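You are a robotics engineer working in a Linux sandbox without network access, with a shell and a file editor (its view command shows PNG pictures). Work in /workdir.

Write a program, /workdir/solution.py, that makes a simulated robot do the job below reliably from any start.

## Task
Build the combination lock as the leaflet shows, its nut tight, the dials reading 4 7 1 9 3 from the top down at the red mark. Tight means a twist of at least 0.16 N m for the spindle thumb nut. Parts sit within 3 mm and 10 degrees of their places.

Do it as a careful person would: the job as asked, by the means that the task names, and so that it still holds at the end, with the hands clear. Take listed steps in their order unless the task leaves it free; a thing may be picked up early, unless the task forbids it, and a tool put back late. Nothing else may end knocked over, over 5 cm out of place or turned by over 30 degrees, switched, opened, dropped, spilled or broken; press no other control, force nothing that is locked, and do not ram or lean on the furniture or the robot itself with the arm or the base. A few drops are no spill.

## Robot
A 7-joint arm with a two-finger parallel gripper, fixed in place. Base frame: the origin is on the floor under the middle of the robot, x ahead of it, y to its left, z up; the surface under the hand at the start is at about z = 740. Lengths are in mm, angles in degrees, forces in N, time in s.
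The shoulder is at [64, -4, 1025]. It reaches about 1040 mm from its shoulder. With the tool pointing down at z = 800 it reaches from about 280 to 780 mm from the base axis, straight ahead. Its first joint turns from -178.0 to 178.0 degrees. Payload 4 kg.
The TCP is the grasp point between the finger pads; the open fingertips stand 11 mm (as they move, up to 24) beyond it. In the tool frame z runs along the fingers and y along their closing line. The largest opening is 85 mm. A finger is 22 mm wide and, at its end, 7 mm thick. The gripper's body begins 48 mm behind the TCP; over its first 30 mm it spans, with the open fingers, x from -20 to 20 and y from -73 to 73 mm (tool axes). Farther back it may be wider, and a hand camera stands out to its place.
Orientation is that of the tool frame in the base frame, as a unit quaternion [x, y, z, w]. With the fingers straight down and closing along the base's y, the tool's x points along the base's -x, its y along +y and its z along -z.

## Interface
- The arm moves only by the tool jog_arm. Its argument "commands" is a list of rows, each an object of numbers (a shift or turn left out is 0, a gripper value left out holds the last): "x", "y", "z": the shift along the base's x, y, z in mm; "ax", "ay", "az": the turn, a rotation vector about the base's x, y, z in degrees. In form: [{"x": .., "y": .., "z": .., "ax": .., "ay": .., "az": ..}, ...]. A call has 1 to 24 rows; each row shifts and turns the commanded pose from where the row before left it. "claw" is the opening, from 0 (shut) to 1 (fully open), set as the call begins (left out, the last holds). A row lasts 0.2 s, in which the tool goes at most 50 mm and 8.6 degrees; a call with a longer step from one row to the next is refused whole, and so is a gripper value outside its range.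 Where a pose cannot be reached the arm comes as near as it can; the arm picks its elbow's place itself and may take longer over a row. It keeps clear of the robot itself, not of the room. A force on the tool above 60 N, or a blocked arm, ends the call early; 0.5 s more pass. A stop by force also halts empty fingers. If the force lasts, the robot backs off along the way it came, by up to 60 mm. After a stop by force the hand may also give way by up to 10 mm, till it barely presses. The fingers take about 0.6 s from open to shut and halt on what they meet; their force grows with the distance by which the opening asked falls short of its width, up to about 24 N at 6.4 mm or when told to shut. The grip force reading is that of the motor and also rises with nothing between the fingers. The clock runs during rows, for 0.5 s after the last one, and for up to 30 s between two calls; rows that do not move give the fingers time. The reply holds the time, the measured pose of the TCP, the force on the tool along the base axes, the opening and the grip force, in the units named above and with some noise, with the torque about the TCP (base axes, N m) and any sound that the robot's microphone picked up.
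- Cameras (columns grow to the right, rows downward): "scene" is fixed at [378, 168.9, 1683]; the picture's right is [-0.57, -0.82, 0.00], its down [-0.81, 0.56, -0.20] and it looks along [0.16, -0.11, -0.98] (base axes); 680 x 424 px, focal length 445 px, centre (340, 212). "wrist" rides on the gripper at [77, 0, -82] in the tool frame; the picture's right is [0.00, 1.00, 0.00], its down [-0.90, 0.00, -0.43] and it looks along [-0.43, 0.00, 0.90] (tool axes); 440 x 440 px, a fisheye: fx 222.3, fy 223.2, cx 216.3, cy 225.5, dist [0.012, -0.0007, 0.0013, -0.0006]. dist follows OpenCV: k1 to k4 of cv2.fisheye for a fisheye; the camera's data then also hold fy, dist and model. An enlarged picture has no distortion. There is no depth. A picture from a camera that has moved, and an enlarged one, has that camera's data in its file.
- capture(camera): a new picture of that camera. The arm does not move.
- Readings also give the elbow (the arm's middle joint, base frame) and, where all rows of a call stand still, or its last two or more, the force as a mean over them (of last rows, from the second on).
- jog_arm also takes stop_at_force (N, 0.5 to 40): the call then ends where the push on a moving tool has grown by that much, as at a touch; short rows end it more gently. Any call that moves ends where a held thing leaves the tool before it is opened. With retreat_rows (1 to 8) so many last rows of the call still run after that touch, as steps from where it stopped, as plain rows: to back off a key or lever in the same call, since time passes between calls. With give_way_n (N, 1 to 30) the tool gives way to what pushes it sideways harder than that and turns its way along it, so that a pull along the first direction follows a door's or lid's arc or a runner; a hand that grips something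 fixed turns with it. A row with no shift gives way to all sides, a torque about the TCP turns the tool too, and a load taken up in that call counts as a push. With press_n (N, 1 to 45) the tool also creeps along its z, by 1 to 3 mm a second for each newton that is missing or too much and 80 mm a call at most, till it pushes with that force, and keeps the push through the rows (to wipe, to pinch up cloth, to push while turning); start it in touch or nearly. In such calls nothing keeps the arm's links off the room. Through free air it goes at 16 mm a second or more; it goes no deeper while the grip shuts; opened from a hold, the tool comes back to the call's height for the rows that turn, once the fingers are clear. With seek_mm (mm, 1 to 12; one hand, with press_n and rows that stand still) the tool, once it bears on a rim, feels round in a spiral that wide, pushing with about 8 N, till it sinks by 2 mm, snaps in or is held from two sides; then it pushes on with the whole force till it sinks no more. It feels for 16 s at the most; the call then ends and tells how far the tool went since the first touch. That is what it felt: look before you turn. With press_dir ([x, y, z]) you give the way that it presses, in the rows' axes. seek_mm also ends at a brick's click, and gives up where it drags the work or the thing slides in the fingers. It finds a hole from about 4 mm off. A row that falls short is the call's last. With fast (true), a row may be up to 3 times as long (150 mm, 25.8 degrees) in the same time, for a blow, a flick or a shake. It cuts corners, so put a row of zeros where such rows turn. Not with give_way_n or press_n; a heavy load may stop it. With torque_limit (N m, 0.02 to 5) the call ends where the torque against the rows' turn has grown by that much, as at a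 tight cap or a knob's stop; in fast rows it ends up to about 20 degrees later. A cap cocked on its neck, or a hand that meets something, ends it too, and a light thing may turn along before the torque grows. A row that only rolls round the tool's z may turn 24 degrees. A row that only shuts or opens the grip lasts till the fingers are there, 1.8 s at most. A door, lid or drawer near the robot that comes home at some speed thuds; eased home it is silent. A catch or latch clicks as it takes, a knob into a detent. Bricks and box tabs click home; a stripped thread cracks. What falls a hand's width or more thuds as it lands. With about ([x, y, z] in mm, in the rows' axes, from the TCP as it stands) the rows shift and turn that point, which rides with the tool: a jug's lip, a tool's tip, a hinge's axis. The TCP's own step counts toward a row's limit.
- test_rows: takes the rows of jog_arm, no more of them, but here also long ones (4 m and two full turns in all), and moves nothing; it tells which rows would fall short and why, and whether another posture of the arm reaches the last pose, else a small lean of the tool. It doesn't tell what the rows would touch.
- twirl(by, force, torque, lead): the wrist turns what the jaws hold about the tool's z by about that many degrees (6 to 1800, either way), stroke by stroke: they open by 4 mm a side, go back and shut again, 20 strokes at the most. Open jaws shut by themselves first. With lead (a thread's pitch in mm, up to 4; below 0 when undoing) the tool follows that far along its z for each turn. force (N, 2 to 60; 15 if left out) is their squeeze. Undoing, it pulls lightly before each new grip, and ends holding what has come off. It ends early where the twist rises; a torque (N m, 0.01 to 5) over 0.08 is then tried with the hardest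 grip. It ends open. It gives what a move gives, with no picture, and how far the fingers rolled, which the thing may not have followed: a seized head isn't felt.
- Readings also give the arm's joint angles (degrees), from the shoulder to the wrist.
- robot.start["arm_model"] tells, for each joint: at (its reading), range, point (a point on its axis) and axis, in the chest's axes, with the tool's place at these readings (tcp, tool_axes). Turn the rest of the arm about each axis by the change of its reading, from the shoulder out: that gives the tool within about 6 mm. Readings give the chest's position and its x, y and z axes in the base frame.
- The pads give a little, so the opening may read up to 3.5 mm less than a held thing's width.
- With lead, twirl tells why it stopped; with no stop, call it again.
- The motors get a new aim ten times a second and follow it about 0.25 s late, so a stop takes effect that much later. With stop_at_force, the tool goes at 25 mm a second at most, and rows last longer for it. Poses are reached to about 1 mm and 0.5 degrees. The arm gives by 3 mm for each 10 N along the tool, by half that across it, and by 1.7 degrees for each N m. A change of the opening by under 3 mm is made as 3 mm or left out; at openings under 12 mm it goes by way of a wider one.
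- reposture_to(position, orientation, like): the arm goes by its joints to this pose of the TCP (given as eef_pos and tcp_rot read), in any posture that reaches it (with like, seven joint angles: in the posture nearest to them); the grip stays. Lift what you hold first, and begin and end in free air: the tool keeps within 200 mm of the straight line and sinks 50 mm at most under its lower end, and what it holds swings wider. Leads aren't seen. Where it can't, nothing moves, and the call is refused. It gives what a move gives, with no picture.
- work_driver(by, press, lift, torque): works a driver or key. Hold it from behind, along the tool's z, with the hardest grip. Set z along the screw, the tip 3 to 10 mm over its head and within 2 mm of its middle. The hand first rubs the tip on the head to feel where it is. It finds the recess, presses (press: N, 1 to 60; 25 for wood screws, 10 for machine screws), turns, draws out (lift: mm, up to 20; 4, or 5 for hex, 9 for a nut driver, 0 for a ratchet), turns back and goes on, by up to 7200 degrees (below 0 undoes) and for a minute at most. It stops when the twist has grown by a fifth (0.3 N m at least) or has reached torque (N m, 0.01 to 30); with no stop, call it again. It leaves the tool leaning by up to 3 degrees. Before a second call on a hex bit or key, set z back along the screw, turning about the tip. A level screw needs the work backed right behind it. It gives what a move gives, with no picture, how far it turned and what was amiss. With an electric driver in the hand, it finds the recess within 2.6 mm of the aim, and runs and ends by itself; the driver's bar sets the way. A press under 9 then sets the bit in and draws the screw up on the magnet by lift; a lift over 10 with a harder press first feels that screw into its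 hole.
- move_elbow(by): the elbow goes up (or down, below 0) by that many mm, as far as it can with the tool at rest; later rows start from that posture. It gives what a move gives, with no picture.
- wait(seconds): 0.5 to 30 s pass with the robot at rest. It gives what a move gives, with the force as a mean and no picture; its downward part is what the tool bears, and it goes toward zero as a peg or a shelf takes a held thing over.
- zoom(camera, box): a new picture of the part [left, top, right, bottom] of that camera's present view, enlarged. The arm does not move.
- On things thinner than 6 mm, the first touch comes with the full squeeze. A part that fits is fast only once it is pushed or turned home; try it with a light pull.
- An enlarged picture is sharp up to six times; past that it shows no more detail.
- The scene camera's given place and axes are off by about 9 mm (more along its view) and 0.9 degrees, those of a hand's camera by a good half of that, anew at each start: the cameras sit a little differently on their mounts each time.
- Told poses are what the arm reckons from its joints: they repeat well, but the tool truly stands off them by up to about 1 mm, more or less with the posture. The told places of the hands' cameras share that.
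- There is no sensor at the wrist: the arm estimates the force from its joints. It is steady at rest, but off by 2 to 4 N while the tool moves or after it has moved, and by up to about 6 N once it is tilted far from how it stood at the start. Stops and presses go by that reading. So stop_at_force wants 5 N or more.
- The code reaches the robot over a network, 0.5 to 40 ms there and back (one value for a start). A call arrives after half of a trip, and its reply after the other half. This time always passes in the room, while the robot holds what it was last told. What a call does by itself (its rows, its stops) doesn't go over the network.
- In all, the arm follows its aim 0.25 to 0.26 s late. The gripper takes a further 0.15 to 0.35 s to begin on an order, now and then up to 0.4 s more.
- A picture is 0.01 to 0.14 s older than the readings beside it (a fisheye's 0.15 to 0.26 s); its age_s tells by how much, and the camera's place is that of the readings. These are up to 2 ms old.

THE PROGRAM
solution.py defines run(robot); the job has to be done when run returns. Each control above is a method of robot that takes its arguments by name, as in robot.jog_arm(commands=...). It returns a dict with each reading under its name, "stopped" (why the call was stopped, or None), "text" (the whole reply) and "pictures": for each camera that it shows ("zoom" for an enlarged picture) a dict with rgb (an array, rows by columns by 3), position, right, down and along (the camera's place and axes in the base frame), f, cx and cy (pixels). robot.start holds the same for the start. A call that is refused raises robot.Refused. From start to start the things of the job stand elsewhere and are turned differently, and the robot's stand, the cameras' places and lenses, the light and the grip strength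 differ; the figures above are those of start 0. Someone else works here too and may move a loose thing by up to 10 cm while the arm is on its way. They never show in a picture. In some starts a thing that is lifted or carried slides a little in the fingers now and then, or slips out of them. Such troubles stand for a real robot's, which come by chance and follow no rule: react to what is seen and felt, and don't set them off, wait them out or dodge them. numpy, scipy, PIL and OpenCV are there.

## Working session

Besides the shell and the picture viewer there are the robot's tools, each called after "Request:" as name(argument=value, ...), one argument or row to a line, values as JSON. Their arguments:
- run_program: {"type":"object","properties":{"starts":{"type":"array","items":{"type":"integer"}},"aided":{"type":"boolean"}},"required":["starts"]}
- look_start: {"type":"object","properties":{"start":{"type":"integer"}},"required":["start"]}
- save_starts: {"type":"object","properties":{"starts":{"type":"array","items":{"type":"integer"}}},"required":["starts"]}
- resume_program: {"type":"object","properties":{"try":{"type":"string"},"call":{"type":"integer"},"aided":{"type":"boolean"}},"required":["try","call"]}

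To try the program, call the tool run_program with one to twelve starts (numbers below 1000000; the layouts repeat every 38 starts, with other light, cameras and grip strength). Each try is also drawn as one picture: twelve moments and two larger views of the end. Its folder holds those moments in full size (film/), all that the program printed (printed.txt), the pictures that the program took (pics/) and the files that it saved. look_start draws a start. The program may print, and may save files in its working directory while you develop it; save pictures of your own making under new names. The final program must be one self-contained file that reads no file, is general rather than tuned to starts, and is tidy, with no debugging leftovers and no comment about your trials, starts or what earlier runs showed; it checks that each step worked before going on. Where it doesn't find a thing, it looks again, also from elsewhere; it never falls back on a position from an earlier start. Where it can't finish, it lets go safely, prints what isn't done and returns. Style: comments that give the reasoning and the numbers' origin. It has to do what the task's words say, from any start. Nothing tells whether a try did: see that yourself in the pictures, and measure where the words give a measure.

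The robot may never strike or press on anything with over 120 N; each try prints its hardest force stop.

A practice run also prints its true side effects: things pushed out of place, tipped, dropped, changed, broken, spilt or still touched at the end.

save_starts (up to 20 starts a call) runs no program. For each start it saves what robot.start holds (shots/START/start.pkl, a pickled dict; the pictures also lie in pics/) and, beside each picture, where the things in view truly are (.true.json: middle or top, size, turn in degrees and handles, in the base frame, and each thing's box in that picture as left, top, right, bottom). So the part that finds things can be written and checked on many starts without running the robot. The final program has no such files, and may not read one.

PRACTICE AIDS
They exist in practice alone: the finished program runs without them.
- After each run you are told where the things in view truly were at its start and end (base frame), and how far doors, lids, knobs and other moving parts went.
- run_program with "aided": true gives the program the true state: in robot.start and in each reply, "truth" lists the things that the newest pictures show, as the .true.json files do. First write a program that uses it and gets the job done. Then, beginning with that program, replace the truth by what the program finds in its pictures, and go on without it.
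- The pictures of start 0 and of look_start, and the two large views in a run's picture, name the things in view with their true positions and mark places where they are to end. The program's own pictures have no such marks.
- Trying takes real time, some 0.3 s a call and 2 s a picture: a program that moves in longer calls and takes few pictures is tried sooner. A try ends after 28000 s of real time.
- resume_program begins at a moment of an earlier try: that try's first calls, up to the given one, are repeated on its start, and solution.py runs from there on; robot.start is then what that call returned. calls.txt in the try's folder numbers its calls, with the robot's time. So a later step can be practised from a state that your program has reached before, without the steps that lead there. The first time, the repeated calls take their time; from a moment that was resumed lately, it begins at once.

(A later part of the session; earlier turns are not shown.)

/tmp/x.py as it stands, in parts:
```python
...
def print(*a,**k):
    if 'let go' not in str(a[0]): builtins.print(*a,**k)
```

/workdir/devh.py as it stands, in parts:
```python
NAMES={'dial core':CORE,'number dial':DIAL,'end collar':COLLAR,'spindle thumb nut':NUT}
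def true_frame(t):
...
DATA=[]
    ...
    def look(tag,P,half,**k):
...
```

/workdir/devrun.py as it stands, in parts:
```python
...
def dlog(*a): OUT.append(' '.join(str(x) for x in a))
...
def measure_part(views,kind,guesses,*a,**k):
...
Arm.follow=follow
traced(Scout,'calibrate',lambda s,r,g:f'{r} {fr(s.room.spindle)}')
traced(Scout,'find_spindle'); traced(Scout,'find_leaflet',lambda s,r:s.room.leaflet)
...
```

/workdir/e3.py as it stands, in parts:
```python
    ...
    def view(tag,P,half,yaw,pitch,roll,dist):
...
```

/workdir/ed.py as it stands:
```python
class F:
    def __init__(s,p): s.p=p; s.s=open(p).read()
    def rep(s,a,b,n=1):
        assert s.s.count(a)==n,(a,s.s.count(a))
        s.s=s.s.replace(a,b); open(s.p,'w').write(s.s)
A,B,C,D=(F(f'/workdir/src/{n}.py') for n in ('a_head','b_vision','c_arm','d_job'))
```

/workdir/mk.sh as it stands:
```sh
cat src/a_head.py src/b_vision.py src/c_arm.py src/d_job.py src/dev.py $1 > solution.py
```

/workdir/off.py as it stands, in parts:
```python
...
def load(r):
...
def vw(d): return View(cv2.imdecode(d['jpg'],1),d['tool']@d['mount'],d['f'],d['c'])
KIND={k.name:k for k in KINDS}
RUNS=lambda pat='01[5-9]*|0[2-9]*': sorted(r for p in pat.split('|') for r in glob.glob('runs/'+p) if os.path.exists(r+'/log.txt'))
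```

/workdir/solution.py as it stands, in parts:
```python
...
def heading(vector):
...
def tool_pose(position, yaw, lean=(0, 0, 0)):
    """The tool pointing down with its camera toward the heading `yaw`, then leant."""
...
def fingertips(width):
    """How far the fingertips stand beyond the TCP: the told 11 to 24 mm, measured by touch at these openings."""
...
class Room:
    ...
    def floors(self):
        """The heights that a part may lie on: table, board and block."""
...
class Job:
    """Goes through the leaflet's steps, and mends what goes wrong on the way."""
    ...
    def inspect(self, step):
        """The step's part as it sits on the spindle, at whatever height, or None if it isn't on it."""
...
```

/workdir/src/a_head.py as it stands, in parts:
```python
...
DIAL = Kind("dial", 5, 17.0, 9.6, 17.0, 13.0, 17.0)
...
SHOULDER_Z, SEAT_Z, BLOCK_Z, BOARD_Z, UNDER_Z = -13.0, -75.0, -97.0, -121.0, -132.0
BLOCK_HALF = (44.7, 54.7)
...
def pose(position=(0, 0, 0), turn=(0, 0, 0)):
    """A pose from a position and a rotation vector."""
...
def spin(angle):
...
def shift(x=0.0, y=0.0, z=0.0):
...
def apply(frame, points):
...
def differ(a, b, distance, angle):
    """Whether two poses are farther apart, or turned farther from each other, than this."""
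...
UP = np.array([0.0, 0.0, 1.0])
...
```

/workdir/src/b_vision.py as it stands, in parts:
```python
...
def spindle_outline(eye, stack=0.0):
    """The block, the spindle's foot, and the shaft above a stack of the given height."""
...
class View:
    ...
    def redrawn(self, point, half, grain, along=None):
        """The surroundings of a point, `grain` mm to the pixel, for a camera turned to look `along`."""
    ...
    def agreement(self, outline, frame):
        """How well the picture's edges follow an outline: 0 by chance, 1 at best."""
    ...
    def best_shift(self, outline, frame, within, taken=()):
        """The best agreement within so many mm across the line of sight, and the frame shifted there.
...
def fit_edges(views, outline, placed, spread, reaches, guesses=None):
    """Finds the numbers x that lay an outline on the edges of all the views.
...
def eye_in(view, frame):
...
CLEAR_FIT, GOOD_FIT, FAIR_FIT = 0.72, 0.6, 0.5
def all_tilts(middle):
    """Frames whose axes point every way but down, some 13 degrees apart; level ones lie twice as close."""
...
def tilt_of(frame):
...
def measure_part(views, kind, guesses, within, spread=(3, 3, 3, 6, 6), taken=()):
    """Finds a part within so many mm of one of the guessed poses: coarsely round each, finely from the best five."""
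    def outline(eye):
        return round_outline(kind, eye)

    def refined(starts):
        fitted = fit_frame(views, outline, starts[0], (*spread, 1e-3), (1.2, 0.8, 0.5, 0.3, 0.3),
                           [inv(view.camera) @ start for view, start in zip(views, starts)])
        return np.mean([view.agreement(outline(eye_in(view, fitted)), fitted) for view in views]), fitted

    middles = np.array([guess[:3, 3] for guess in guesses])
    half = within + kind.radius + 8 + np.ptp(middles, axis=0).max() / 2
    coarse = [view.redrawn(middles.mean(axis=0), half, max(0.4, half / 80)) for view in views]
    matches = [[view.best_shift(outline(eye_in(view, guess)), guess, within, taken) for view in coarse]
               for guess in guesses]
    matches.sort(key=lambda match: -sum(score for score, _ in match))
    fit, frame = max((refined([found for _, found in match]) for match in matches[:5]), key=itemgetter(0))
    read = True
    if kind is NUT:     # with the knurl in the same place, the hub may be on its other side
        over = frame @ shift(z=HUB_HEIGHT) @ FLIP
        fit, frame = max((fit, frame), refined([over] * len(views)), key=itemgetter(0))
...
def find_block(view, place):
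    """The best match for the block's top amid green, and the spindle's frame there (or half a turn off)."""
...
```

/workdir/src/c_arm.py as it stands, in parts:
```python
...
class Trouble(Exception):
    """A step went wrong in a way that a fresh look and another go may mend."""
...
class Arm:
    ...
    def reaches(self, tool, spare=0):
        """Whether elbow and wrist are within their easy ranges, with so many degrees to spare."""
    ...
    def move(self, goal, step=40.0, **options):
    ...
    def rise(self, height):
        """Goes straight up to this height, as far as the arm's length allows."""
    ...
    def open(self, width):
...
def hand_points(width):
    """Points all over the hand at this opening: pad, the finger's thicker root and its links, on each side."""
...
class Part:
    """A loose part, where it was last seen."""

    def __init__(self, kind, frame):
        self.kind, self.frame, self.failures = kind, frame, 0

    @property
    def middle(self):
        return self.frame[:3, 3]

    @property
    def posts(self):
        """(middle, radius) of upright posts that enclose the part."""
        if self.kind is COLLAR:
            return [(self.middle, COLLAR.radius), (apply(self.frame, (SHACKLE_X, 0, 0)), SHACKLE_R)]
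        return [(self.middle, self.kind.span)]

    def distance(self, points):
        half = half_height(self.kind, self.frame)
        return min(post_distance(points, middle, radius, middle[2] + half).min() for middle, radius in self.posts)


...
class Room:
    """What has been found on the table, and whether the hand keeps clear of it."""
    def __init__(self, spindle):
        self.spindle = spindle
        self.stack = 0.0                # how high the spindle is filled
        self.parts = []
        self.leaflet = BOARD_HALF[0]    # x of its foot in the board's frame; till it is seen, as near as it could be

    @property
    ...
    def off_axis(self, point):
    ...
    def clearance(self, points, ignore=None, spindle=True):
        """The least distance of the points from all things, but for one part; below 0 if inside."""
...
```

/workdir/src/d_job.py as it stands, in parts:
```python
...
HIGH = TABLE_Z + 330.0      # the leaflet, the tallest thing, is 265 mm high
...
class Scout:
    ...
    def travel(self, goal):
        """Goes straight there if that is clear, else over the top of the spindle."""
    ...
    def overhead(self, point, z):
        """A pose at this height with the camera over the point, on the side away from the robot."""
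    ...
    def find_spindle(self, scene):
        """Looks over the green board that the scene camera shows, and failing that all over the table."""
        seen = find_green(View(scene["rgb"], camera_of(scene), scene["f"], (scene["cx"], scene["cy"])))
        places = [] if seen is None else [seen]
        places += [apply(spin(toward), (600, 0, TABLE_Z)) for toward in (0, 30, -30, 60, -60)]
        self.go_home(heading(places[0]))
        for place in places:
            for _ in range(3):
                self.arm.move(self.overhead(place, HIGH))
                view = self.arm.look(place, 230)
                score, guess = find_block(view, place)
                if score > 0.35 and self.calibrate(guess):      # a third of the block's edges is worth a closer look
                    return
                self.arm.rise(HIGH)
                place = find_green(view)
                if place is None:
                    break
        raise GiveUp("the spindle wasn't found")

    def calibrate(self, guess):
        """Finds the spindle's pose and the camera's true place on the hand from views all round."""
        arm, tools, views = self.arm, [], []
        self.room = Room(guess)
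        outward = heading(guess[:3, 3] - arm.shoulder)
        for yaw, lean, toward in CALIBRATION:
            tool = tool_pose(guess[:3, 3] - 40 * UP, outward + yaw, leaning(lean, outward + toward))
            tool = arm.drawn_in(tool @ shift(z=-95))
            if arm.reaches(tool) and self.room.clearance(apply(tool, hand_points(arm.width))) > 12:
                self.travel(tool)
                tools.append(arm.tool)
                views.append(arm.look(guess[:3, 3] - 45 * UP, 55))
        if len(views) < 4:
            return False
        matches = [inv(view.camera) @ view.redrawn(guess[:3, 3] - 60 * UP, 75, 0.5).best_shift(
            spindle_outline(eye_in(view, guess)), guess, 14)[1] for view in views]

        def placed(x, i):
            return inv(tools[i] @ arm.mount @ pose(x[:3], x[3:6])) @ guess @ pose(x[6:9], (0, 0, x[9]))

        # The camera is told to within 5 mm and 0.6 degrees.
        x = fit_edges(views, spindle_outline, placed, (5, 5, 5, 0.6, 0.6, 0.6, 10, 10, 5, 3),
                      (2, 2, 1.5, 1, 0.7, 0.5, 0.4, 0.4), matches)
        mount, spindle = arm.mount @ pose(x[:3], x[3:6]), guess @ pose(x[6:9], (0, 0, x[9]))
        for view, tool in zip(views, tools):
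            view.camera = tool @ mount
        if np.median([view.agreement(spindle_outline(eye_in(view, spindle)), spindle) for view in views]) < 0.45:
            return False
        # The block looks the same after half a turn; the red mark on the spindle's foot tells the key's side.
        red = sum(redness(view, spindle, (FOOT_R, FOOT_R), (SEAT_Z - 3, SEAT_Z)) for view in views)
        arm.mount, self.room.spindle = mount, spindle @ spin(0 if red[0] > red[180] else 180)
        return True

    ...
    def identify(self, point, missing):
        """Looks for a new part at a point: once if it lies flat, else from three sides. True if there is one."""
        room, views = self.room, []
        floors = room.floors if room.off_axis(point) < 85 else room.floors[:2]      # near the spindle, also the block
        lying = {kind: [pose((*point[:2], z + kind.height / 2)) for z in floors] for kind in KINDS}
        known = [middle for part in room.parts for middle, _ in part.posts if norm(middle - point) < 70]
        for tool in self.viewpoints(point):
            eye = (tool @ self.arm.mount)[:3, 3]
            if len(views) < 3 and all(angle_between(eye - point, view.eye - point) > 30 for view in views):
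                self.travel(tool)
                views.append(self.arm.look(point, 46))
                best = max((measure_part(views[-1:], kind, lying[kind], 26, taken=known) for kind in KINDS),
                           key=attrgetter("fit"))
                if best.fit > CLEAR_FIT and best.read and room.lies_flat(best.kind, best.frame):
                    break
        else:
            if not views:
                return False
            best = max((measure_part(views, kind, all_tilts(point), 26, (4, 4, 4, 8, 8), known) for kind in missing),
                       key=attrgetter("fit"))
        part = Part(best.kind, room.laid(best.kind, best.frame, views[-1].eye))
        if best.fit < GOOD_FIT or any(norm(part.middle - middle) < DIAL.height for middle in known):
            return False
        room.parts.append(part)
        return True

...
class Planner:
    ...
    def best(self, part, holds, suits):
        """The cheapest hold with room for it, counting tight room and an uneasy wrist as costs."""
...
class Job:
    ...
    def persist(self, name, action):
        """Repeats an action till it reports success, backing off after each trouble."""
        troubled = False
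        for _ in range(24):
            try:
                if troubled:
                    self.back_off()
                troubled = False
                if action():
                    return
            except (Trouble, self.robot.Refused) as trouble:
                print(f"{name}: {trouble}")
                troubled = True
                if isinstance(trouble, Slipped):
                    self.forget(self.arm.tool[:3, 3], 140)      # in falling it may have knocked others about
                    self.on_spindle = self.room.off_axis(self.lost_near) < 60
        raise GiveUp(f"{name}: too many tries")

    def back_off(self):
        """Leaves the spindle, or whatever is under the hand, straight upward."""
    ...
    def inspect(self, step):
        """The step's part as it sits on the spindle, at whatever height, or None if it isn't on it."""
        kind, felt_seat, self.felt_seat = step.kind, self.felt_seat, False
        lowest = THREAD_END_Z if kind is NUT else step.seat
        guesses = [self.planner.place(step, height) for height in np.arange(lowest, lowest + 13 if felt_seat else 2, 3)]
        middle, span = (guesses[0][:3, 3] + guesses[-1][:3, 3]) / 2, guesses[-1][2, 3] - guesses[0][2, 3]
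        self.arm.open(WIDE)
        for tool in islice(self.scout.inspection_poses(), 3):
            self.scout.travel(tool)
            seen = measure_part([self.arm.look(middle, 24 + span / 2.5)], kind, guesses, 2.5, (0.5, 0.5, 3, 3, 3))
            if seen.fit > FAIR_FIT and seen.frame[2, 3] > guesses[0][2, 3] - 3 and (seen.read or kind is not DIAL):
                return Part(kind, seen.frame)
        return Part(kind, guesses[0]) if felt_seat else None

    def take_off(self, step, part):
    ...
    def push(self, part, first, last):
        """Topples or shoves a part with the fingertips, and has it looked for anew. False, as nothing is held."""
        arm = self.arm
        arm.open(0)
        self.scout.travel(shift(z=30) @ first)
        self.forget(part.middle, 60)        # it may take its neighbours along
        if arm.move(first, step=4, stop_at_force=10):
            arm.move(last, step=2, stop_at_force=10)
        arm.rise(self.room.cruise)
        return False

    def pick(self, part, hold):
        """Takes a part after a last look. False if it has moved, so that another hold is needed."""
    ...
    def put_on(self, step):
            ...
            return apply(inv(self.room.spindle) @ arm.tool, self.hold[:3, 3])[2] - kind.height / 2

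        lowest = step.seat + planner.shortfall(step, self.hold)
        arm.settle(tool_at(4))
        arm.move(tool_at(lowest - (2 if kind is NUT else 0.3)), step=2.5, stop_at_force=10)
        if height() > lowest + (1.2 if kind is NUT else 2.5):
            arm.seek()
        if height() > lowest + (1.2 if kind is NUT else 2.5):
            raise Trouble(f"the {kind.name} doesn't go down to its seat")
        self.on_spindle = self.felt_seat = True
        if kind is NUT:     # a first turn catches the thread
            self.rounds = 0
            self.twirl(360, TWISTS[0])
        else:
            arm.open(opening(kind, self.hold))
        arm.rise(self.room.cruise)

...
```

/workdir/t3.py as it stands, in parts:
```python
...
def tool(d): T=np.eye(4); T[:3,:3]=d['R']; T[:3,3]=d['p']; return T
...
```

```bash
cd /workdir; cat > t23.py <<'E'
exec(open('off.py').read())
import sys
for r,P in (('runs/025_start38',(425,-3,751)),('runs/025_start42',(497,172,751))):
    D=load(r); P=np.array(P,float)
    idx=[i for i,d in enumerate(D[:-1]) if d['tag']=='identify' and norm((d['P']-P)[:2])<30]
    print(r,len(D),idx)
    for i in idx[-12:]:
        print(i,D[i]['P'].round(),D[i]['t'],[(c['kind'],c['views'],round(c['fit'],2),round(tilt_of(c['frame'])),c['frame'][:3,3].round()) for c in D[i]['calls'] if c['kind']=='core' and len(c['views'])>1])
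E
python t23.py
```

```text
runs/025_start38 1239 [382, 383, 384, 387, 388, 389, 442, 443, 444, 492, 493, 494, 606, 607, 608, 728, 729, 730, 833, 834, 835, 956, 957, 958, 959, 960, 961, 1060, 1061, 1062, 1167, 1168, 1169, 1192]
957 [424.  -7. 757.] 5560.5 []
958 [424.  -7. 757.] 5567.1 [('core', [956, 957, 958], 0.74, 90, array([427.,  -6., 751.]))]
959 [424.  -7. 757.] 5572.1 []
960 [424.  -7. 757.] 5585.5 []
961 [424.  -7. 757.] 5595.9 []
1060 [424.  -7. 757.] 6128.9 []
1061 [424.  -7. 757.] 6132.2 []
1062 [424.  -7. 757.] 6143.3 []
1167 [425.  -7. 757.] 6743.0 []
1168 [425.  -7. 757.] 6746.3 []
1169 [425.  -7. 757.] 6752.9 []
1192 [401.  11. 757.] 6917.1 []
runs/025_start42 859 [25, 144, 145, 213, 214, 215, 297, 298, 299, 558, 559, 560, 589, 661, 662, 663, 788, 789, 790]
298 [478. 151. 756.] 1803.3 []
299 [478. 151. 756.] 1808.3 []
558 [476. 152. 756.] 3409.4 []
559 [476. 152. 756.] 3412.8 []
560 [476. 152. 756.] 3417.8 []
589 [476. 153. 756.] 3701.7 []
661 [475. 155. 756.] 4060.9 []
662 [475. 155. 756.] 4064.2 []
663 [475. 155. 756.] 4069.2 [('core', [661, 662, 663], 0.24, 63, array([490., 169., 742.]))]
788 [474. 155. 756.] 4824.8 []
789 [474. 155. 756.] 4830.0 []
790 [474. 155. 756.] 4835.0 [('core', [788, 789, 790], 0.28, 67, array([491., 166., 741.]))]
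```

```bash
cd /workdir; python dm.py runs/025_start38 956,957,958,1167,1168,1169,1192,1234 4 330; cp /tmp/a.png /tmp/b.png; python dm.py runs/025_start42 589,590,661,662,663,788,789,790 4 330; grep -n -A6 -B3 "958\]" runs/025_start38/log.txt | head -50; grep -n "116[789]\]\|1192\]" runs/025_start38/log.txt
```

```text
625-      see#[952] nut [744.4 168.9 751.7] tilt 13.5 yaw -0.3 fit 0.51 True 
626-    identify [752. 165. 757.] -> 4 [4.6s]
627-    identify [642. 109. 757.] -> 4 [3.0s]
628:      see#[956, 957, 958] core [426.7  -5.6 751.2] tilt 89.9 yaw -110.5 fit 0.74 True 
629-    identify [424.  -7. 757.] -> 5 [3.9s]
630-    identify [424.  -7. 757.] -> 5 [2.6s]
631-    identify [581.  72. 757.] -> 5 [2.8s]
632-    identify [435. 831. 757.] -> 5 [0.0s]
633-    identify [606.  63. 757.] -> 5 [2.9s]
634-    identify [ 730. -596.  757.] -> 5 [0.0s]
753:      see#[1192] dial [398.3  12.  746.4] tilt 0.8 yaw -164.7 fit 0.86 True 
754:      see#[1192] nut [397.   12.2 742.8] tilt 1.1 yaw 0.0 fit 0.54 True 
```

View /tmp/b.png

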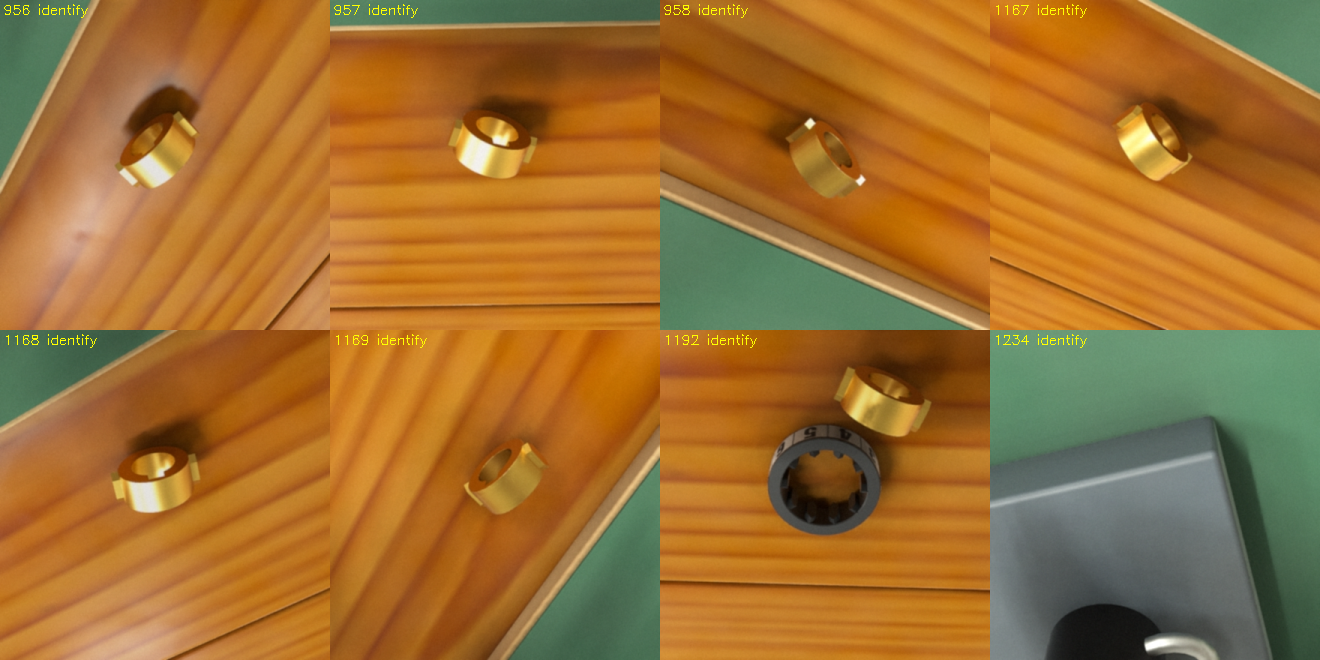

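View /tmp/a.png

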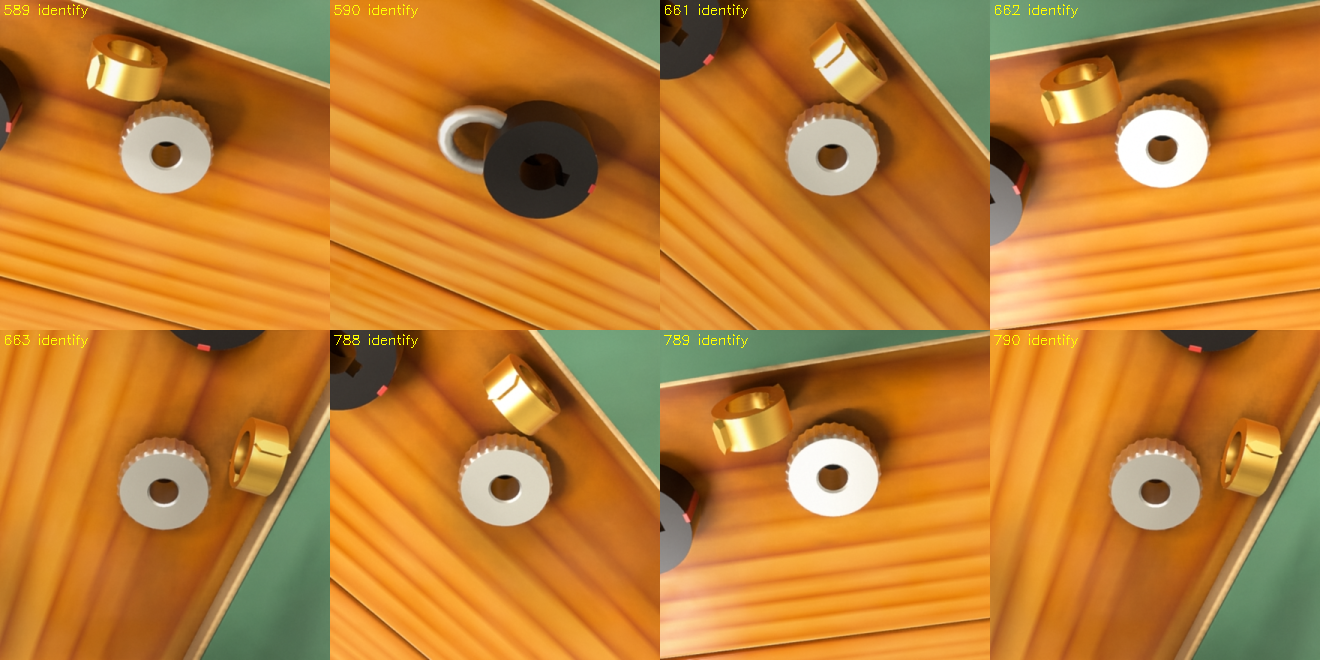

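```bash
cd /workdir; ls runs/025_start44; cat runs/025_start44/printed.txt | head -40; sed -n 470,700p runs/025_start44/log.txt | grep -v "^ *identify" | grep -v "fit 0.[45]" | sed 's/ q \[.*\]//' | cut -c1-190 | head -90
```

```text
calls.txt
data.pkl
film
film.png
log.txt
pics
printed.txt
solution.py
core 4: the arm stopped on its way
core 4: the core doesn't go down to its seat
core 4: the core doesn't go down to its seat
core 4: the core doesn't go down to its seat
core 4: the core doesn't go down to its seat
core 4: the core doesn't go down to its seat
core 4: the core doesn't go down to its seat
core 4: the core doesn't go down to its seat
core 4: the core doesn't go down to its seat
core 4: the core doesn't go down to its seat
core 4: the core doesn't go down to its seat
core 4: the core doesn't go down to its seat
core 4: the core doesn't go down to its seat
Stopped, core 4: too many tries. Not done: core 4, dial 4 (at 7), core 5, dial 5 (at 4), end collar, thumb nut
      see#[620] nut [628.1 272.8 753.7] tilt 0.9 yaw 0.0 fit 0.60 True 
  survey 7 parts [0.4s]
choose dial 3 (at 1) [628.1 272.6 755.2] tilt 0.0 yaw 150.0 hold [ 0.   0.  20.7] pitch -0.0 roll -0.0 side 180 goes 2
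    see#[621] dial [628.7 272.8 756.2] tilt 0.7 yaw 150.4 fit 0.89 True [-0.4 -0.5  1.1  0.3 -0.6  0.4]
  pick True w 32.4 t 3986.5
    see#[622] dial [609.1 119.4 896.1] tilt 1.4 yaw 143.9 fit 0.78 True [-0.3 -0.1 -0.3  0.8 -1.2 -0.2]
    short [609.9 120.3 849.7] to [609.6 120.2 841.9] [-5.7, -0.7, 14.5]  [26.3, 46.3, 26.6, 77.7, -22.0, 61.2, -32.1]
    seek [608.6 120.2 842. ] stopped in row 3: it sank and bears again, or is held from two sides; the commanded pose is now the measured one [0.0s]
  put_on [ 0.3 -0.1 21. ] pitch 0.0 roll 0.0 side -180 [0.1s]
    see#[623] dial [610.4 119.6 822. ] tilt 0.9 yaw 143.9 fit 0.79 True [-0.7  0.1  0.9 -0.2 -0.9 -0.3]
  inspect [-0.7  0.1  0.9 -0.2 -0.9 -0.3] [0.1s]
  survey 6 parts [0.0s]
  push core [580.5 116.3 779.4] tilt 0.0 yaw 179.3 by [-0. 41.  0.] lean 45 [0.2s]
      see#[652] core [589.5  97.8 778.9] tilt 0.8 yaw 178.7 fit 0.90 True 
      short [ 488.3 -168.6  975.7] to [ 503.3 -215.3  817.4] [-0.9, -0.6, -0.4]  [-56.1, 75.7, -117.9, 87.8, 74.8, 117.3, 175.7]
  survey RAISED Trouble('the arm stopped on its way') | stopped: None w 85.2 at [ 488.3 -168.6  975.7] t 4757.3 [-56.1, 75.7, -117.9, 87.8, 74.8, 117.3, 175.7]
      short [ 486.8 -167.   988.8] to [ 488.3 -168.6 1070. ] [-1.2, -1.0, -0.2]  [-56.1, 74.1, -118.3, 87.2, 73.9, 117.5, 175.1]
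    go_home [-23.9, 13.1, -2.2, 87.0, 0.4, 80.0, 2.8] [0.0s]
  back_off 4767.6 [0.0s]
      see#[828] nut [586.1 112.5 749.2] tilt 175.3 yaw -0.1 fit 0.62 True 
      see#[848] nut [579.8 131.6 748.6] tilt 175.1 yaw 0.1 fit 0.69 True 
  survey 5 parts [83.3s]
    short [567.5 121.6 808.4] to [566.9 122.2 802.6] [-1.4, -1.1, -1.2] stopped in row 9: the force on the tool changed by as much as was aske [7.9, 37.8, -8.2, 105.7, 14.0, 22.7, -11.0]
  push core [589.3  97.4 779.4] tilt 0.0 yaw 178.7 by [ 11. -40.   0.] lean 15 [0.1s]
      see#[889] core [589.   96.7 780.6] tilt 0.4 yaw 178.3 fit 0.84 True 
      see#[928] core [583.1 122.5 779.1] tilt 0.8 yaw 173.6 fit 0.85 True 
  survey 6 parts [51.3s]
  push core [582.9 122.3 779.4] tilt 0.0 yaw 173.6 by [-0. 41.  0.] lean 45 [0.2s]
      see#[970] core [589.9  97.6 779.6] tilt 0.7 yaw 179.8 fit 0.88 True 
      see#[971] core [584.4 127.  778.9] tilt 0.9 yaw 169.8 fit 0.85 True 
  survey 6 parts [22.2s]
  push core [583.8 127.  779.4] tilt 0.0 yaw 169.8 by [-0. 41.  0.] lean 45 [0.1s]
      see#[1043] core [591.6  98.2 778.1] tilt 1.7 yaw 177.6 fit 0.83 True 
      see#[1044] core [586.7 134.8 779.7] tilt 0.6 yaw 165.3 fit 0.88 True 
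  survey 6 parts [50.4s]
  push core [587.  135.1 779.4] tilt 0.0 yaw 165.3 by [10. 40.  0.] lean 30 [0.2s]
      see#[1047] core [594.9 156.5 779.4] tilt 1.0 yaw 162.3 fit 0.91 True 
      see#[1047] nut [602.9 137.8 750.6] tilt 0.3 yaw 0.0 fit 0.61 True 
      see#[1090] core [587.   94.9 783.2] tilt 2.6 yaw 179.2 fit 0.73 True 
```

```bash
cd /workdir; for r in runs/01[5-9]* runs/02[0-4]*; do if [ -f $r/log.txt ] && ! grep -q ^DROP $r/log.txt; then n=$(grep -c "Slipped" $r/log.txt); p=$(grep -c "^ *\(push\|topple\) " $r/log.txt); m=$(grep -c "isn't where" $r/log.txt); echo "$r slip=$n push=$p moved=$m $(tail -1 $r/printed.txt | cut -c1-60)"; fi; done
```

```text
runs/015_start0 slip=1 push=0 moved=0 The lock is built and its nut is tight.
runs/016_start15 slip=0 push=0 moved=0 leaving: there is no free spot on the board
runs/016_start18 slip=0 push=0 moved=0 The lock is built and its nut is tight.
runs/016_start6 slip=0 push=0 moved=0 leaving: the arm stopped on its way
runs/016_start7 slip=0 push=0 moved=0 The lock is built and its nut is tight.
runs/018_start1 slip=0 push=0 moved=1 The lock is built and its nut is tight.
runs/018_start10 slip=0 push=0 moved=0 The lock is built and its nut is tight.
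runs/018_start11 slip=0 push=0 moved=0 The lock is built and its nut is tight.
runs/018_start15 slip=0 push=0 moved=0 The lock is built and its nut is tight.
runs/018_start19 slip=0 push=0 moved=0 leaving: the arm stopped on its way
runs/018_start2 slip=0 push=0 moved=0 The lock is built and its nut is tight.
runs/018_start3 slip=1 push=0 moved=1 The lock is built and its nut is tight.
runs/018_start4 slip=1 push=0 moved=0 The lock is built and its nut is tight.
runs/018_start5 slip=1 push=0 moved=0 The lock is built and its nut is tight.
runs/018_start6 slip=0 push=0 moved=0 leaving: the arm stopped on its way
runs/018_start8 slip=0 push=0 moved=1 leaving: the arm stopped on its way
runs/018_start9 slip=0 push=0 moved=0 The lock is built and its nut is tight.
runs/019_start0 slip=0 push=0 moved=0 
runs/019_start11 slip=0 push=0 moved=0 
runs/019_start7 slip=0 push=0 moved=0 
runs/020_start0 slip=0 push=0 moved=0 
runs/020_start11 slip=0 push=0 moved=0 
runs/020_start13 slip=0 push=0 moved=0 
runs/020_start7 slip=0 push=0 moved=0 
runs/021_start0 slip=1 push=5 moved=0 Stopped, end collar: too many tries. Not done: end collar, t
runs/021_start11 slip=0 push=5 moved=1 Stopped, thumb nut: too many tries. Not done: thumb nut
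runs/021_start12 slip=1 push=0 moved=1 The lock is built and its nut is tight.
runs/021_start13 slip=0 push=4 moved=0 leaving: the arm doesn't get to its resting place
runs/021_start14 slip=0 push=0 moved=1 The lock is built and its nut is tight.
runs/021_start16 slip=0 push=0 moved=0 Not at the red mark: dial 1 (at 3)
runs/021_start17 slip=2 push=0 moved=0 The lock is built and its nut is tight.
runs/021_start19 slip=0 push=0 moved=0 The lock is built and its nut is tight.
runs/021_start53 slip=1 push=0 moved=0 The lock is built and its nut is tight.
runs/021_start6 slip=0 push=0 moved=0 The lock is built and its nut is tight.
runs/021_start7 slip=0 push=5 moved=1 The lock is built and its nut is tight.
runs/021_start8 slip=0 push=0 moved=1 The lock is built and its nut is tight.
runs/022_start0 slip=2 push=5 moved=1 The lock is built and its nut is tight.
runs/022_start11 slip=0 push=7 moved=0 The lock is built and its nut is tight.
runs/022_start13 slip=0 push=5 moved=0 The lock is built and its nut is tight.
runs/022_start2 slip=0 push=7 moved=0 The lock is built and its nut is tight.
runs/022_start20 slip=0 push=0 moved=0 The lock is built and its nut is tight.
runs/022_start21 slip=0 push=0 moved=0 The lock is built and its nut is tight.
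runs/022_start22 slip=0 push=0 moved=0 The lock is built and its nut is tight.
runs/022_start23 slip=1 push=0 moved=0 The lock is built and its nut is tight.
runs/022_start7 slip=0 push=7 moved=0 The lock is built and its nut is tight.
runs/022_start9 slip=0 push=7 moved=0 The lock is built and its nut is tight.
runs/023_start0 slip=0 push=0 moved=0 Not at the red mark: dial 1 (at 3), dial 2 (at 9), dial 3 (a
runs/023_start11 slip=0 push=0 moved=0 Not at the red mark: dial 1 (at 3), dial 2 (at 9), dial 3 (a
runs/023_start13 slip=0 push=0 moved=0 Stopped, a test fault. Not done: thumb nut
runs/023_start2 slip=0 push=0 moved=0 Not at the red mark: dial 1 (at 3), dial 2 (at 9), dial 3 (a
runs/023_start6 slip=0 push=0 moved=0 Stopped, a test fault. Not done: thumb nut
runs/023_start7 slip=0 push=1 moved=0 Stopped, thumb nut: too many tries. Not done: thumb nut
runs/023_start9 slip=0 push=1 moved=0 Stopped, no nut was found. Not done: thumb nut
runs/024_start39 slip=0 push=0 moved=0 The lock is built and its nut is tight.
runs/024_start41 slip=2 push=0 moved=0 The lock is built and its nut is tight.
runs/024_start42 slip=1 push=0 moved=0 Stopped, no collar was found. Not done: end collar, thumb nu
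runs/024_start43 slip=0 push=0 moved=0 The lock is built and its nut is tight.
runs/024_start48 slip=0 push=0 moved=0 The lock is built and its nut is tight.
runs/024_start56 slip=1 push=0 moved=0 The lock is built and its nut is tight.
runs/024_start58 slip=0 push=0 moved=1 The lock is built and its nut is tight.
runs/024_start59 slip=0 push=0 moved=0 The lock is built and its nut is tight.
runs/024_start60 slip=1 push=0 moved=0 The lock is built and its nut is tight.
runs/024_start61 slip=0 push=0 moved=0 The lock is built and its nut is tight.
runs/024_start7 slip=0 push=2 moved=0 Not at the red mark: dial 1 (at 3), dial 2 (at 9), dial 3 (a
runs/024_start9 slip=1 push=0 moved=0 Stopped, the part slipped out of the fingers. Not done: thum
```

```bash
cd /workdir; nproc; cat > t24.py <<'E'
exec(open('off.py').read())
import sys
from multiprocessing import Pool
cv2.setNumThreads(1)
def one(r):
    D=load(r); out=[]; seen=[]
    room=Room(D[-1]['spindle']); room.leaflet=D[-1]['leaflet']
    for i,d in enumerate(D[:-1]):
        for c in d['calls']:
            if d['tag']!='identify' or isinstance(c['guesses'],list) or len(c['args'])<3: continue
            P=c['guesses']; near=len(c['args'][2])>0
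            if any(k==c['kind'] and norm(P-q)<12 and abs(i-j)<300 for k,q,j in seen): continue
            seen.append((c['kind'],P,i))
            V=[vw(D[j]) for j in c['views']]
            s=measure_part(V,KIND[c['kind']],all_tilts(P),36,*c['args'][1:])
            if max(s.fit,c['fit'])>0.55:
                out.append(f"{r[5:]} {c['views']} {c['kind']} near={near} old {c['fit']:.2f} {c['frame'][:3,3].round()} t{tilt_of(c['frame']):.0f} cl {room.clearance(c['frame'][None,:3,3]):.0f} | new {s.fit:.2f} {s.frame[:3,3].round()} t{tilt_of(s.frame):.0f} cl {room.clearance(s.frame[None,:3,3]):.0f}"+(' <<<' if abs(s.fit-c['fit'])>.06 else ''))
    return out,len(seen)
if __name__=='__main__':
    with Pool(int(sys.argv[1])) as p:
        for o,n in p.imap(one,RUNS('025*')): print(n); print('\n'.join(o),flush=True)
E
timeout 570 python t24.py $(nproc) > /tmp/t24.txt; wc -l /tmp/t24.txt; grep "<<<\|cl -" /tmp/t24.txt | head -60
```

```text
2
57 /tmp/t24.txt
025_start38 [141, 142, 143] core near=True old 0.22 [427. 271. 745.] t27 cl 5 | new 0.64 [450. 257. 751.] t90 cl 10 <<<
025_start38 [365] core near=True old 0.61 [643. 159. 756.] t62 cl -15 | new 0.62 [643. 159. 756.] t62 cl -15
025_start38 [368, 369, 370] core near=True old 0.54 [450. 255. 752.] t90 cl 11 | new 0.75 [450. 257. 752.] t90 cl 11 <<<
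025_start38 [515] dial near=False old 0.57 [324. 824. 753.] t39 cl -21 | new 0.53 [357. 810. 736.] t89 cl -8
025_start38 [838] dial near=False old 0.58 [326. 830. 747.] t40 cl -27 | new 0.52 [345. 812. 734.] t77 cl -9 <<<
025_start38 [1220, 1221] core near=False old 0.56 [611.  53. 765.] t90 cl -7 | new 0.56 [611.  53. 765.] t90 cl -7
025_start42 [221, 222, 223] dial near=False old 0.84 [619. 421. 762.] t23 cl 11 | new 0.75 [619. 421. 762.] t24 cl 11 <<<
025_start42 [633, 634, 635] core near=True old 0.12 [488. 190. 772.] t90 cl 30 | new 0.76 [498. 172. 750.] t90 cl 11 <<<
025_start42 [661, 662, 663] core near=True old 0.24 [490. 169. 742.] t63 cl 2 | new 0.61 [497. 172. 751.] t87 cl 11 <<<
025_start44 [541] core near=True old 0.60 [649.  87. 759.] t90 cl -7 | new 0.61 [645.  73. 751.] t55 cl -8
025_start46 [178] core near=False old 0.55 [349. 808. 740.] t90 cl -8 | new 0.55 [349. 808. 740.] t88 cl -8
025_start47 [229, 230] core near=True old 0.37 [650. 174. 784.] t84 cl 9 | new 0.74 [670. 190. 761.] t90 cl 11 <<<
```

```bash
cd /workdir; echo "unseen-but-felt:"; grep -c "inspect \[ *-\?0\. \+-\?0\. \+-\?0\. \+-\?0\. \+-\?0\. \+-\?0\.\]" runs/02[1-5]*/log.txt | grep -v ":0"; echo "not down:"; grep -c "go down" runs/02[1-5]*/printed.txt | grep -v ":0"; echo moved; grep -h "isn't where" runs/01[5-9]*/printed.txt runs/02[0-4]*/printed.txt | sort | uniq -c
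```

```text
unseen-but-felt:
runs/021_start11/log.txt:5
runs/023_start11/log.txt:1
runs/023_start9/log.txt:1
not down:
runs/025_start44/printed.txt:12
moved
      1    trouble the collar isn't where it was
      1    trouble the nut isn't where it was
      2 core 4: the core isn't where it was
      1 dial 1 (at 3): the dial isn't where it was
      1 dial 3 (at 1): the dial isn't where it was
      2 dial 4 (at 7): the dial isn't where it was
      1 dial 5 (at 4): the dial isn't where it was
      1 thumb nut: the nut isn't where it was
```

```bash
cd /workdir; cp -r src src_025; cat > /tmp/e.py <<'E'
exec(open('ed.py').read())
B.rep("max(0.4, half / 80)","max(0.4, half / 100)")
C.rep('''        self.spindle = spindle
        self.stack = 0.0                # how high the spindle is filled
''','''        self.spindle = spindle
        # The block is first found in the board's middle. The board's x runs along its short side, away from the robot.
        self.board = spindle @ shift(z=BOARD_Z) @ spin(0 if spindle[:2, 0] @ spindle[:2, 3] > 0 else 180)
        self.stack = 0.0                # how high the spindle is filled
''')
C.rep('''    @property
    def board(self):
        """The board's frame: on its top, x along its short side, away from the robot."""
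        return self.spindle @ shift(z=BOARD_Z) @ spin(0 if self.spindle[:2, 0] @ self.spindle[:2, 3] > 0 else 180)

''','')
D.rep('''                if score > 0.35 and self.calibrate(guess):      # a third of the block's edges is worth a closer look
                    return
''','''                if score > 0.35:        # a third of the block's edges is worth a closer look
                    self.room = Room(guess)
                    if self.calibrate():
                        self.room = Room(self.room.spindle)
                        return
''')
D.rep('''    def calibrate(self, guess):
        """Finds the spindle's pose and the camera's true place on the hand from views all round."""
        arm, tools, views = self.arm, [], []
        self.room = Room(guess)
        outward''','''    def spindle_moved(self):
        """Measures the spindle anew, as its block is loose. True if it stands elsewhere than was thought."""
        arm, room = self.arm, self.room
        spindle, mount, tip = room.spindle, arm.mount, room.spindle[:3, 3]
        self.travel(self.overhead(tip, HIGH))
        room.spindle = find_block(arm.look(tip, 230), tip)[1]
        moved = False
        try:
            moved = self.calibrate() and differ(spindle, room.spindle, 1, 1.5)      # twice the measurement's scatter
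        finally:
            if not moved:       # the first measurement, of the bare spindle, is the better one
                room.spindle, arm.mount = spindle, mount
        return moved

    def calibrate(self):
        """Refines the spindle's pose and the camera's place on the hand from views all round. False if none fits."""
        arm, room, guess, tools, views = self.arm, self.room, self.room.spindle, [], []
        outward''')
D.rep("if arm.reaches(tool) and self.room.clearance(apply(tool, hand_points(arm.width))) > 12:","if arm.reaches(tool) and room.clearance(apply(tool, hand_points(arm.width))) > 12:")
D.rep('''        matches = [inv(view.camera) @ view.redrawn(guess[:3, 3] - 60 * UP, 75, 0.5).best_shift(
            spindle_outline(eye_in(view, guess)), guess, 14)[1] for view in views]

        def placed(x, i):
            return inv(tools[i] @ arm.mount @ pose(x[:3], x[3:6])) @ guess @ pose(x[6:9], (0, 0, x[9]))

        # The camera is told to within 5 mm and 0.6 degrees.
        x = fit_edges(views, spindle_outline, placed,''','''
        def outline(eye):
            return spindle_outline(eye, room.stack)

        def placed(x, i):
            return inv(tools[i] @ arm.mount @ pose(x[:3], x[3:6])) @ guess @ pose(x[6:9], (0, 0, x[9]))

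        matches = [inv(view.camera) @ view.redrawn(guess[:3, 3] - 60 * UP, 75, 0.5).best_shift(
            outline(eye_in(view, guess)), guess, 14)[1] for view in views]
        # The camera is told to within 5 mm and 0.6 degrees.
        x = fit_edges(views, outline, placed,''')
D.rep("view.agreement(spindle_outline(eye_in(view, spindle)), spindle)","view.agreement(outline(eye_in(view, spindle)), spindle)")
D.rep("arm.mount, self.room.spindle = mount,","arm.mount, room.spindle = mount,")
D.rep("all_tilts(point), 26, (4, 4, 4, 8, 8)","all_tilts(point), 36, (4, 4, 4, 8, 8)")
D.rep('''        if best.fit < GOOD_FIT or any(norm(part.middle - middle) < DIAL.height for middle in known):
''','''        if best.fit < GOOD_FIT or room.clearance(part.middle[None]) < 0:    # no part lies inside something else
''')
D.rep('''        return Part(kind, guesses[0]) if felt_seat else None
''','''        return Part(kind, guesses[0]) if felt_seat and not self.scout.spindle_moved() else None
''')
D.rep('''            arm.move(last, step=2, stop_at_force=10)
        arm.rise(self.room.cruise)
''','''            arm.move(last, step=2, stop_at_force=10)
        arm.rise(self.room.cruise)
        if self.room.off_axis(part.middle) < norm(BLOCK_HALF) + part.kind.span:
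            self.scout.spindle_moved()
''')
D.rep('''            raise Trouble(f"the {kind.name} doesn't go down to its seat")
''','''            self.back_off()
            self.scout.spindle_moved()
            raise Trouble(f"the {kind.name} doesn't go down to its seat")
''')
E
python /tmp/e.py; grep -n "spindle_outline\|stack" src/*.py | head -30; grep -n "board" devh.py t8.py t16.py t20.py | head
```

```text
src/b_vision.py:18:    return np.vstack([line(corners[k - 1], corners[k], count) for k in range(4)])
src/b_vision.py:30:    return np.vstack([line((*end, low), (*end, high), count) for end in ends])
src/b_vision.py:66:    return np.vstack(edges) * (1, 1, side, 1, 1, side)
src/b_vision.py:76:    return np.vstack(edges)
src/b_vision.py:79:def spindle_outline(eye, stack=0.0):
src/b_vision.py:80:    """The block, the spindle's foot, and the shaft above a stack of the given height."""
src/b_vision.py:81:    top = SEAT_Z + stack
src/b_vision.py:84:    if not stack:
src/b_vision.py:86:    low = np.vstack(low)
src/b_vision.py:91:    return np.vstack(edges)
src/b_vision.py:115:        self.field = np.dstack([xx - yy, 2 * xy]) / (xx + yy + self.noise ** 2)[..., None]
src/b_vision.py:149:        grid = np.dstack(np.meshgrid(np.arange(size) + 0.5, np.arange(size) + 0.5))
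src/b_vision.py:150:        source = self.pixels(apply(camera, np.dstack([(grid - centre) / focal, np.ones((size, size))])))
src/b_vision.py:178:        grid = np.dstack(np.indices(scores.shape)[::-1]) + 0.5
src/b_vision.py:266:    grey = view.colours(apply(frame, np.dstack([DIAL.radius * np.cos(a), DIAL.radius * np.sin(a), z]))).mean(2)
src/b_vision.py:275:    strip = np.hstack([strip, strip[:, :2 * half]])
src/b_vision.py:289:    band = apply(frame, np.dstack([r * np.cos(a), r * np.sin(a), z + 0 * a]))
src/c_arm.py:228:    grid = np.stack(np.meshgrid(*axes, indexing="ij"), axis=-1)
src/c_arm.py:236:HAND = np.vstack([box_points((-22, 22), (-75, 75), (-PALM, -90), 12),
src/c_arm.py:252:    finger = np.vstack([box_points((-PAD, PAD), (gap, gap + 7.5), (tip, tip - 8), 5.5),
src/c_arm.py:255:    return np.vstack([finger, finger * (1, -1, 1), HAND])
src/c_arm.py:302:        self.stack = 0.0                # how high the spindle is filled
src/c_arm.py:336:        return bool(behind(point[None], eye, FOOT_R + 12, UNDER_Z, SEAT_Z + self.stack)[0]
src/c_arm.py:352:                     post_distance(on_spindle, (0, 0), FOOT_R + 5, SEAT_Z + self.stack + 3)]
src/c_arm.py:353:            if self.stack > len(CODE) * LEVEL:      # the collar is on
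src/c_arm.py:354:                gaps.append(post_distance(on_spindle, (SHACKLE_X, 0), SHACKLE_R + 5, SEAT_Z + self.stack))
src/d_job.py:27:            points = np.vstack([points, arc(COLLAR.span, fingertips(arm.width) + 5, 16)[:, :3]])
src/d_job.py:108:            return spindle_outline(eye, room.stack)
src/d_job.py:134:        points = apply(room.board, np.dstack([x, y, np.full(x.shape, UNDER_Z - BOARD_Z)]))
src/d_job.py:319:        points = np.vstack([apply(p, points) for p in way[::2]] + [apply(tool, hand_points(girth(kind, hold)))])
t20.py:33:            wall=apply(room.board,(-150,rng.uniform(-200,200),-11)); d=-room.board[:3,0]; H=11
t20.py:48:        p=Part(kind,F); B=body(p); loc=apply(inv(room.board),F[:3,3])
t20.py:49:        if room.clearance(B,spindle=False)<-3.5 or apply(inv(room.board),B)[:,0].max()>175: continue
```

```bash
cd /workdir; cat > /tmp/e.py <<'E'
exec(open('ed.py').read())
D.rep('''        return Part(kind, guesses[0]) if felt_seat and not self.scout.spindle_moved() else None
''','''        if felt_seat and self.scout.spindle_moved():
            self.lost_near = middle
            return self.inspect(step)
        return Part(kind, guesses[0]) if felt_seat else None
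''')
E
python /tmp/e.py
sed -i "s/^traced(Scout,'calibrate',lambda s,r,g:f'{r} {fr(s.room.spindle)}')/traced(Scout,'calibrate',lambda s,r:f'{r} {fr(s.room.spindle)} mount {s.arm.mount[:3,3]}'); traced(Scout,'spindle_moved',lambda s,r:r)/" devrun.py; grep -n "'calibrate'" devrun.py
cat > e21.py <<'E'
# the block is shoved behind the program's back, and re-measured without a shove at other times
_fetch=Job.fetch; DONE=set()
SHOVES={'dial 1 (at 3)':(0,0),'core 2':(9,30),'core 3':(0,0),'dial 3 (at 1)':(40,0),'core 5':(0,0),'end collar':(-14,20),'thumb nut':(-25,0)}
def fetch(job,step):
    arm,room=job.arm,job.room
    if step.name in SHOVES and step.name not in DONE:
        DONE.add(step.name); far,aside=SHOVES[step.name]
        if not far: job.scout.spindle_moved()
        else:
            sign=np.sign(far); b=room.board; way=sign*b[:3,1]
            start=room.spindle[:3,3]*(1,1,0)+(room.floors[1]+8)*UP-way*(BLOCK_HALF[1]+42)+(aside or 0)*b[:3,0]
            arm.open(0)
            first=tool_pose(start,heading(-way))@shift(z=-fingertips(0))
            job.scout.travel(shift(z=40)@first); arm.move(first,step=4,stop_at_force=10)
            arm.move(shift(*(way*40))@first,step=2,stop_at_force=5); at=arm.tool[:3,3]
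            arm.move(shift(*(way*abs(far)))@arm.aim,step=2,stop_at_force=25)
            dlog('SHOVE',step.name,far,aside,(arm.tool[:3,3]-at).round(1),arm.reading['contact_force'],arm.reading['stopped'])
            arm.move(shift(*(-way*10))@arm.aim,step=4); arm.rise(room.cruise)
    return _fetch(job,step)
Job.fetch=fetch
E
cat devrun.py e21.py > /tmp/x.py; sh mk.sh /tmp/x.py; python -c "import ast;ast.parse(open('solution.py').read())"
```

```text
43:traced(Scout,'calibrate',lambda s,r:f'{r} {fr(s.room.spindle)} mount {s.arm.mount[:3,3]}'); traced(Scout,'spindle_moved',lambda s,r:r)
```

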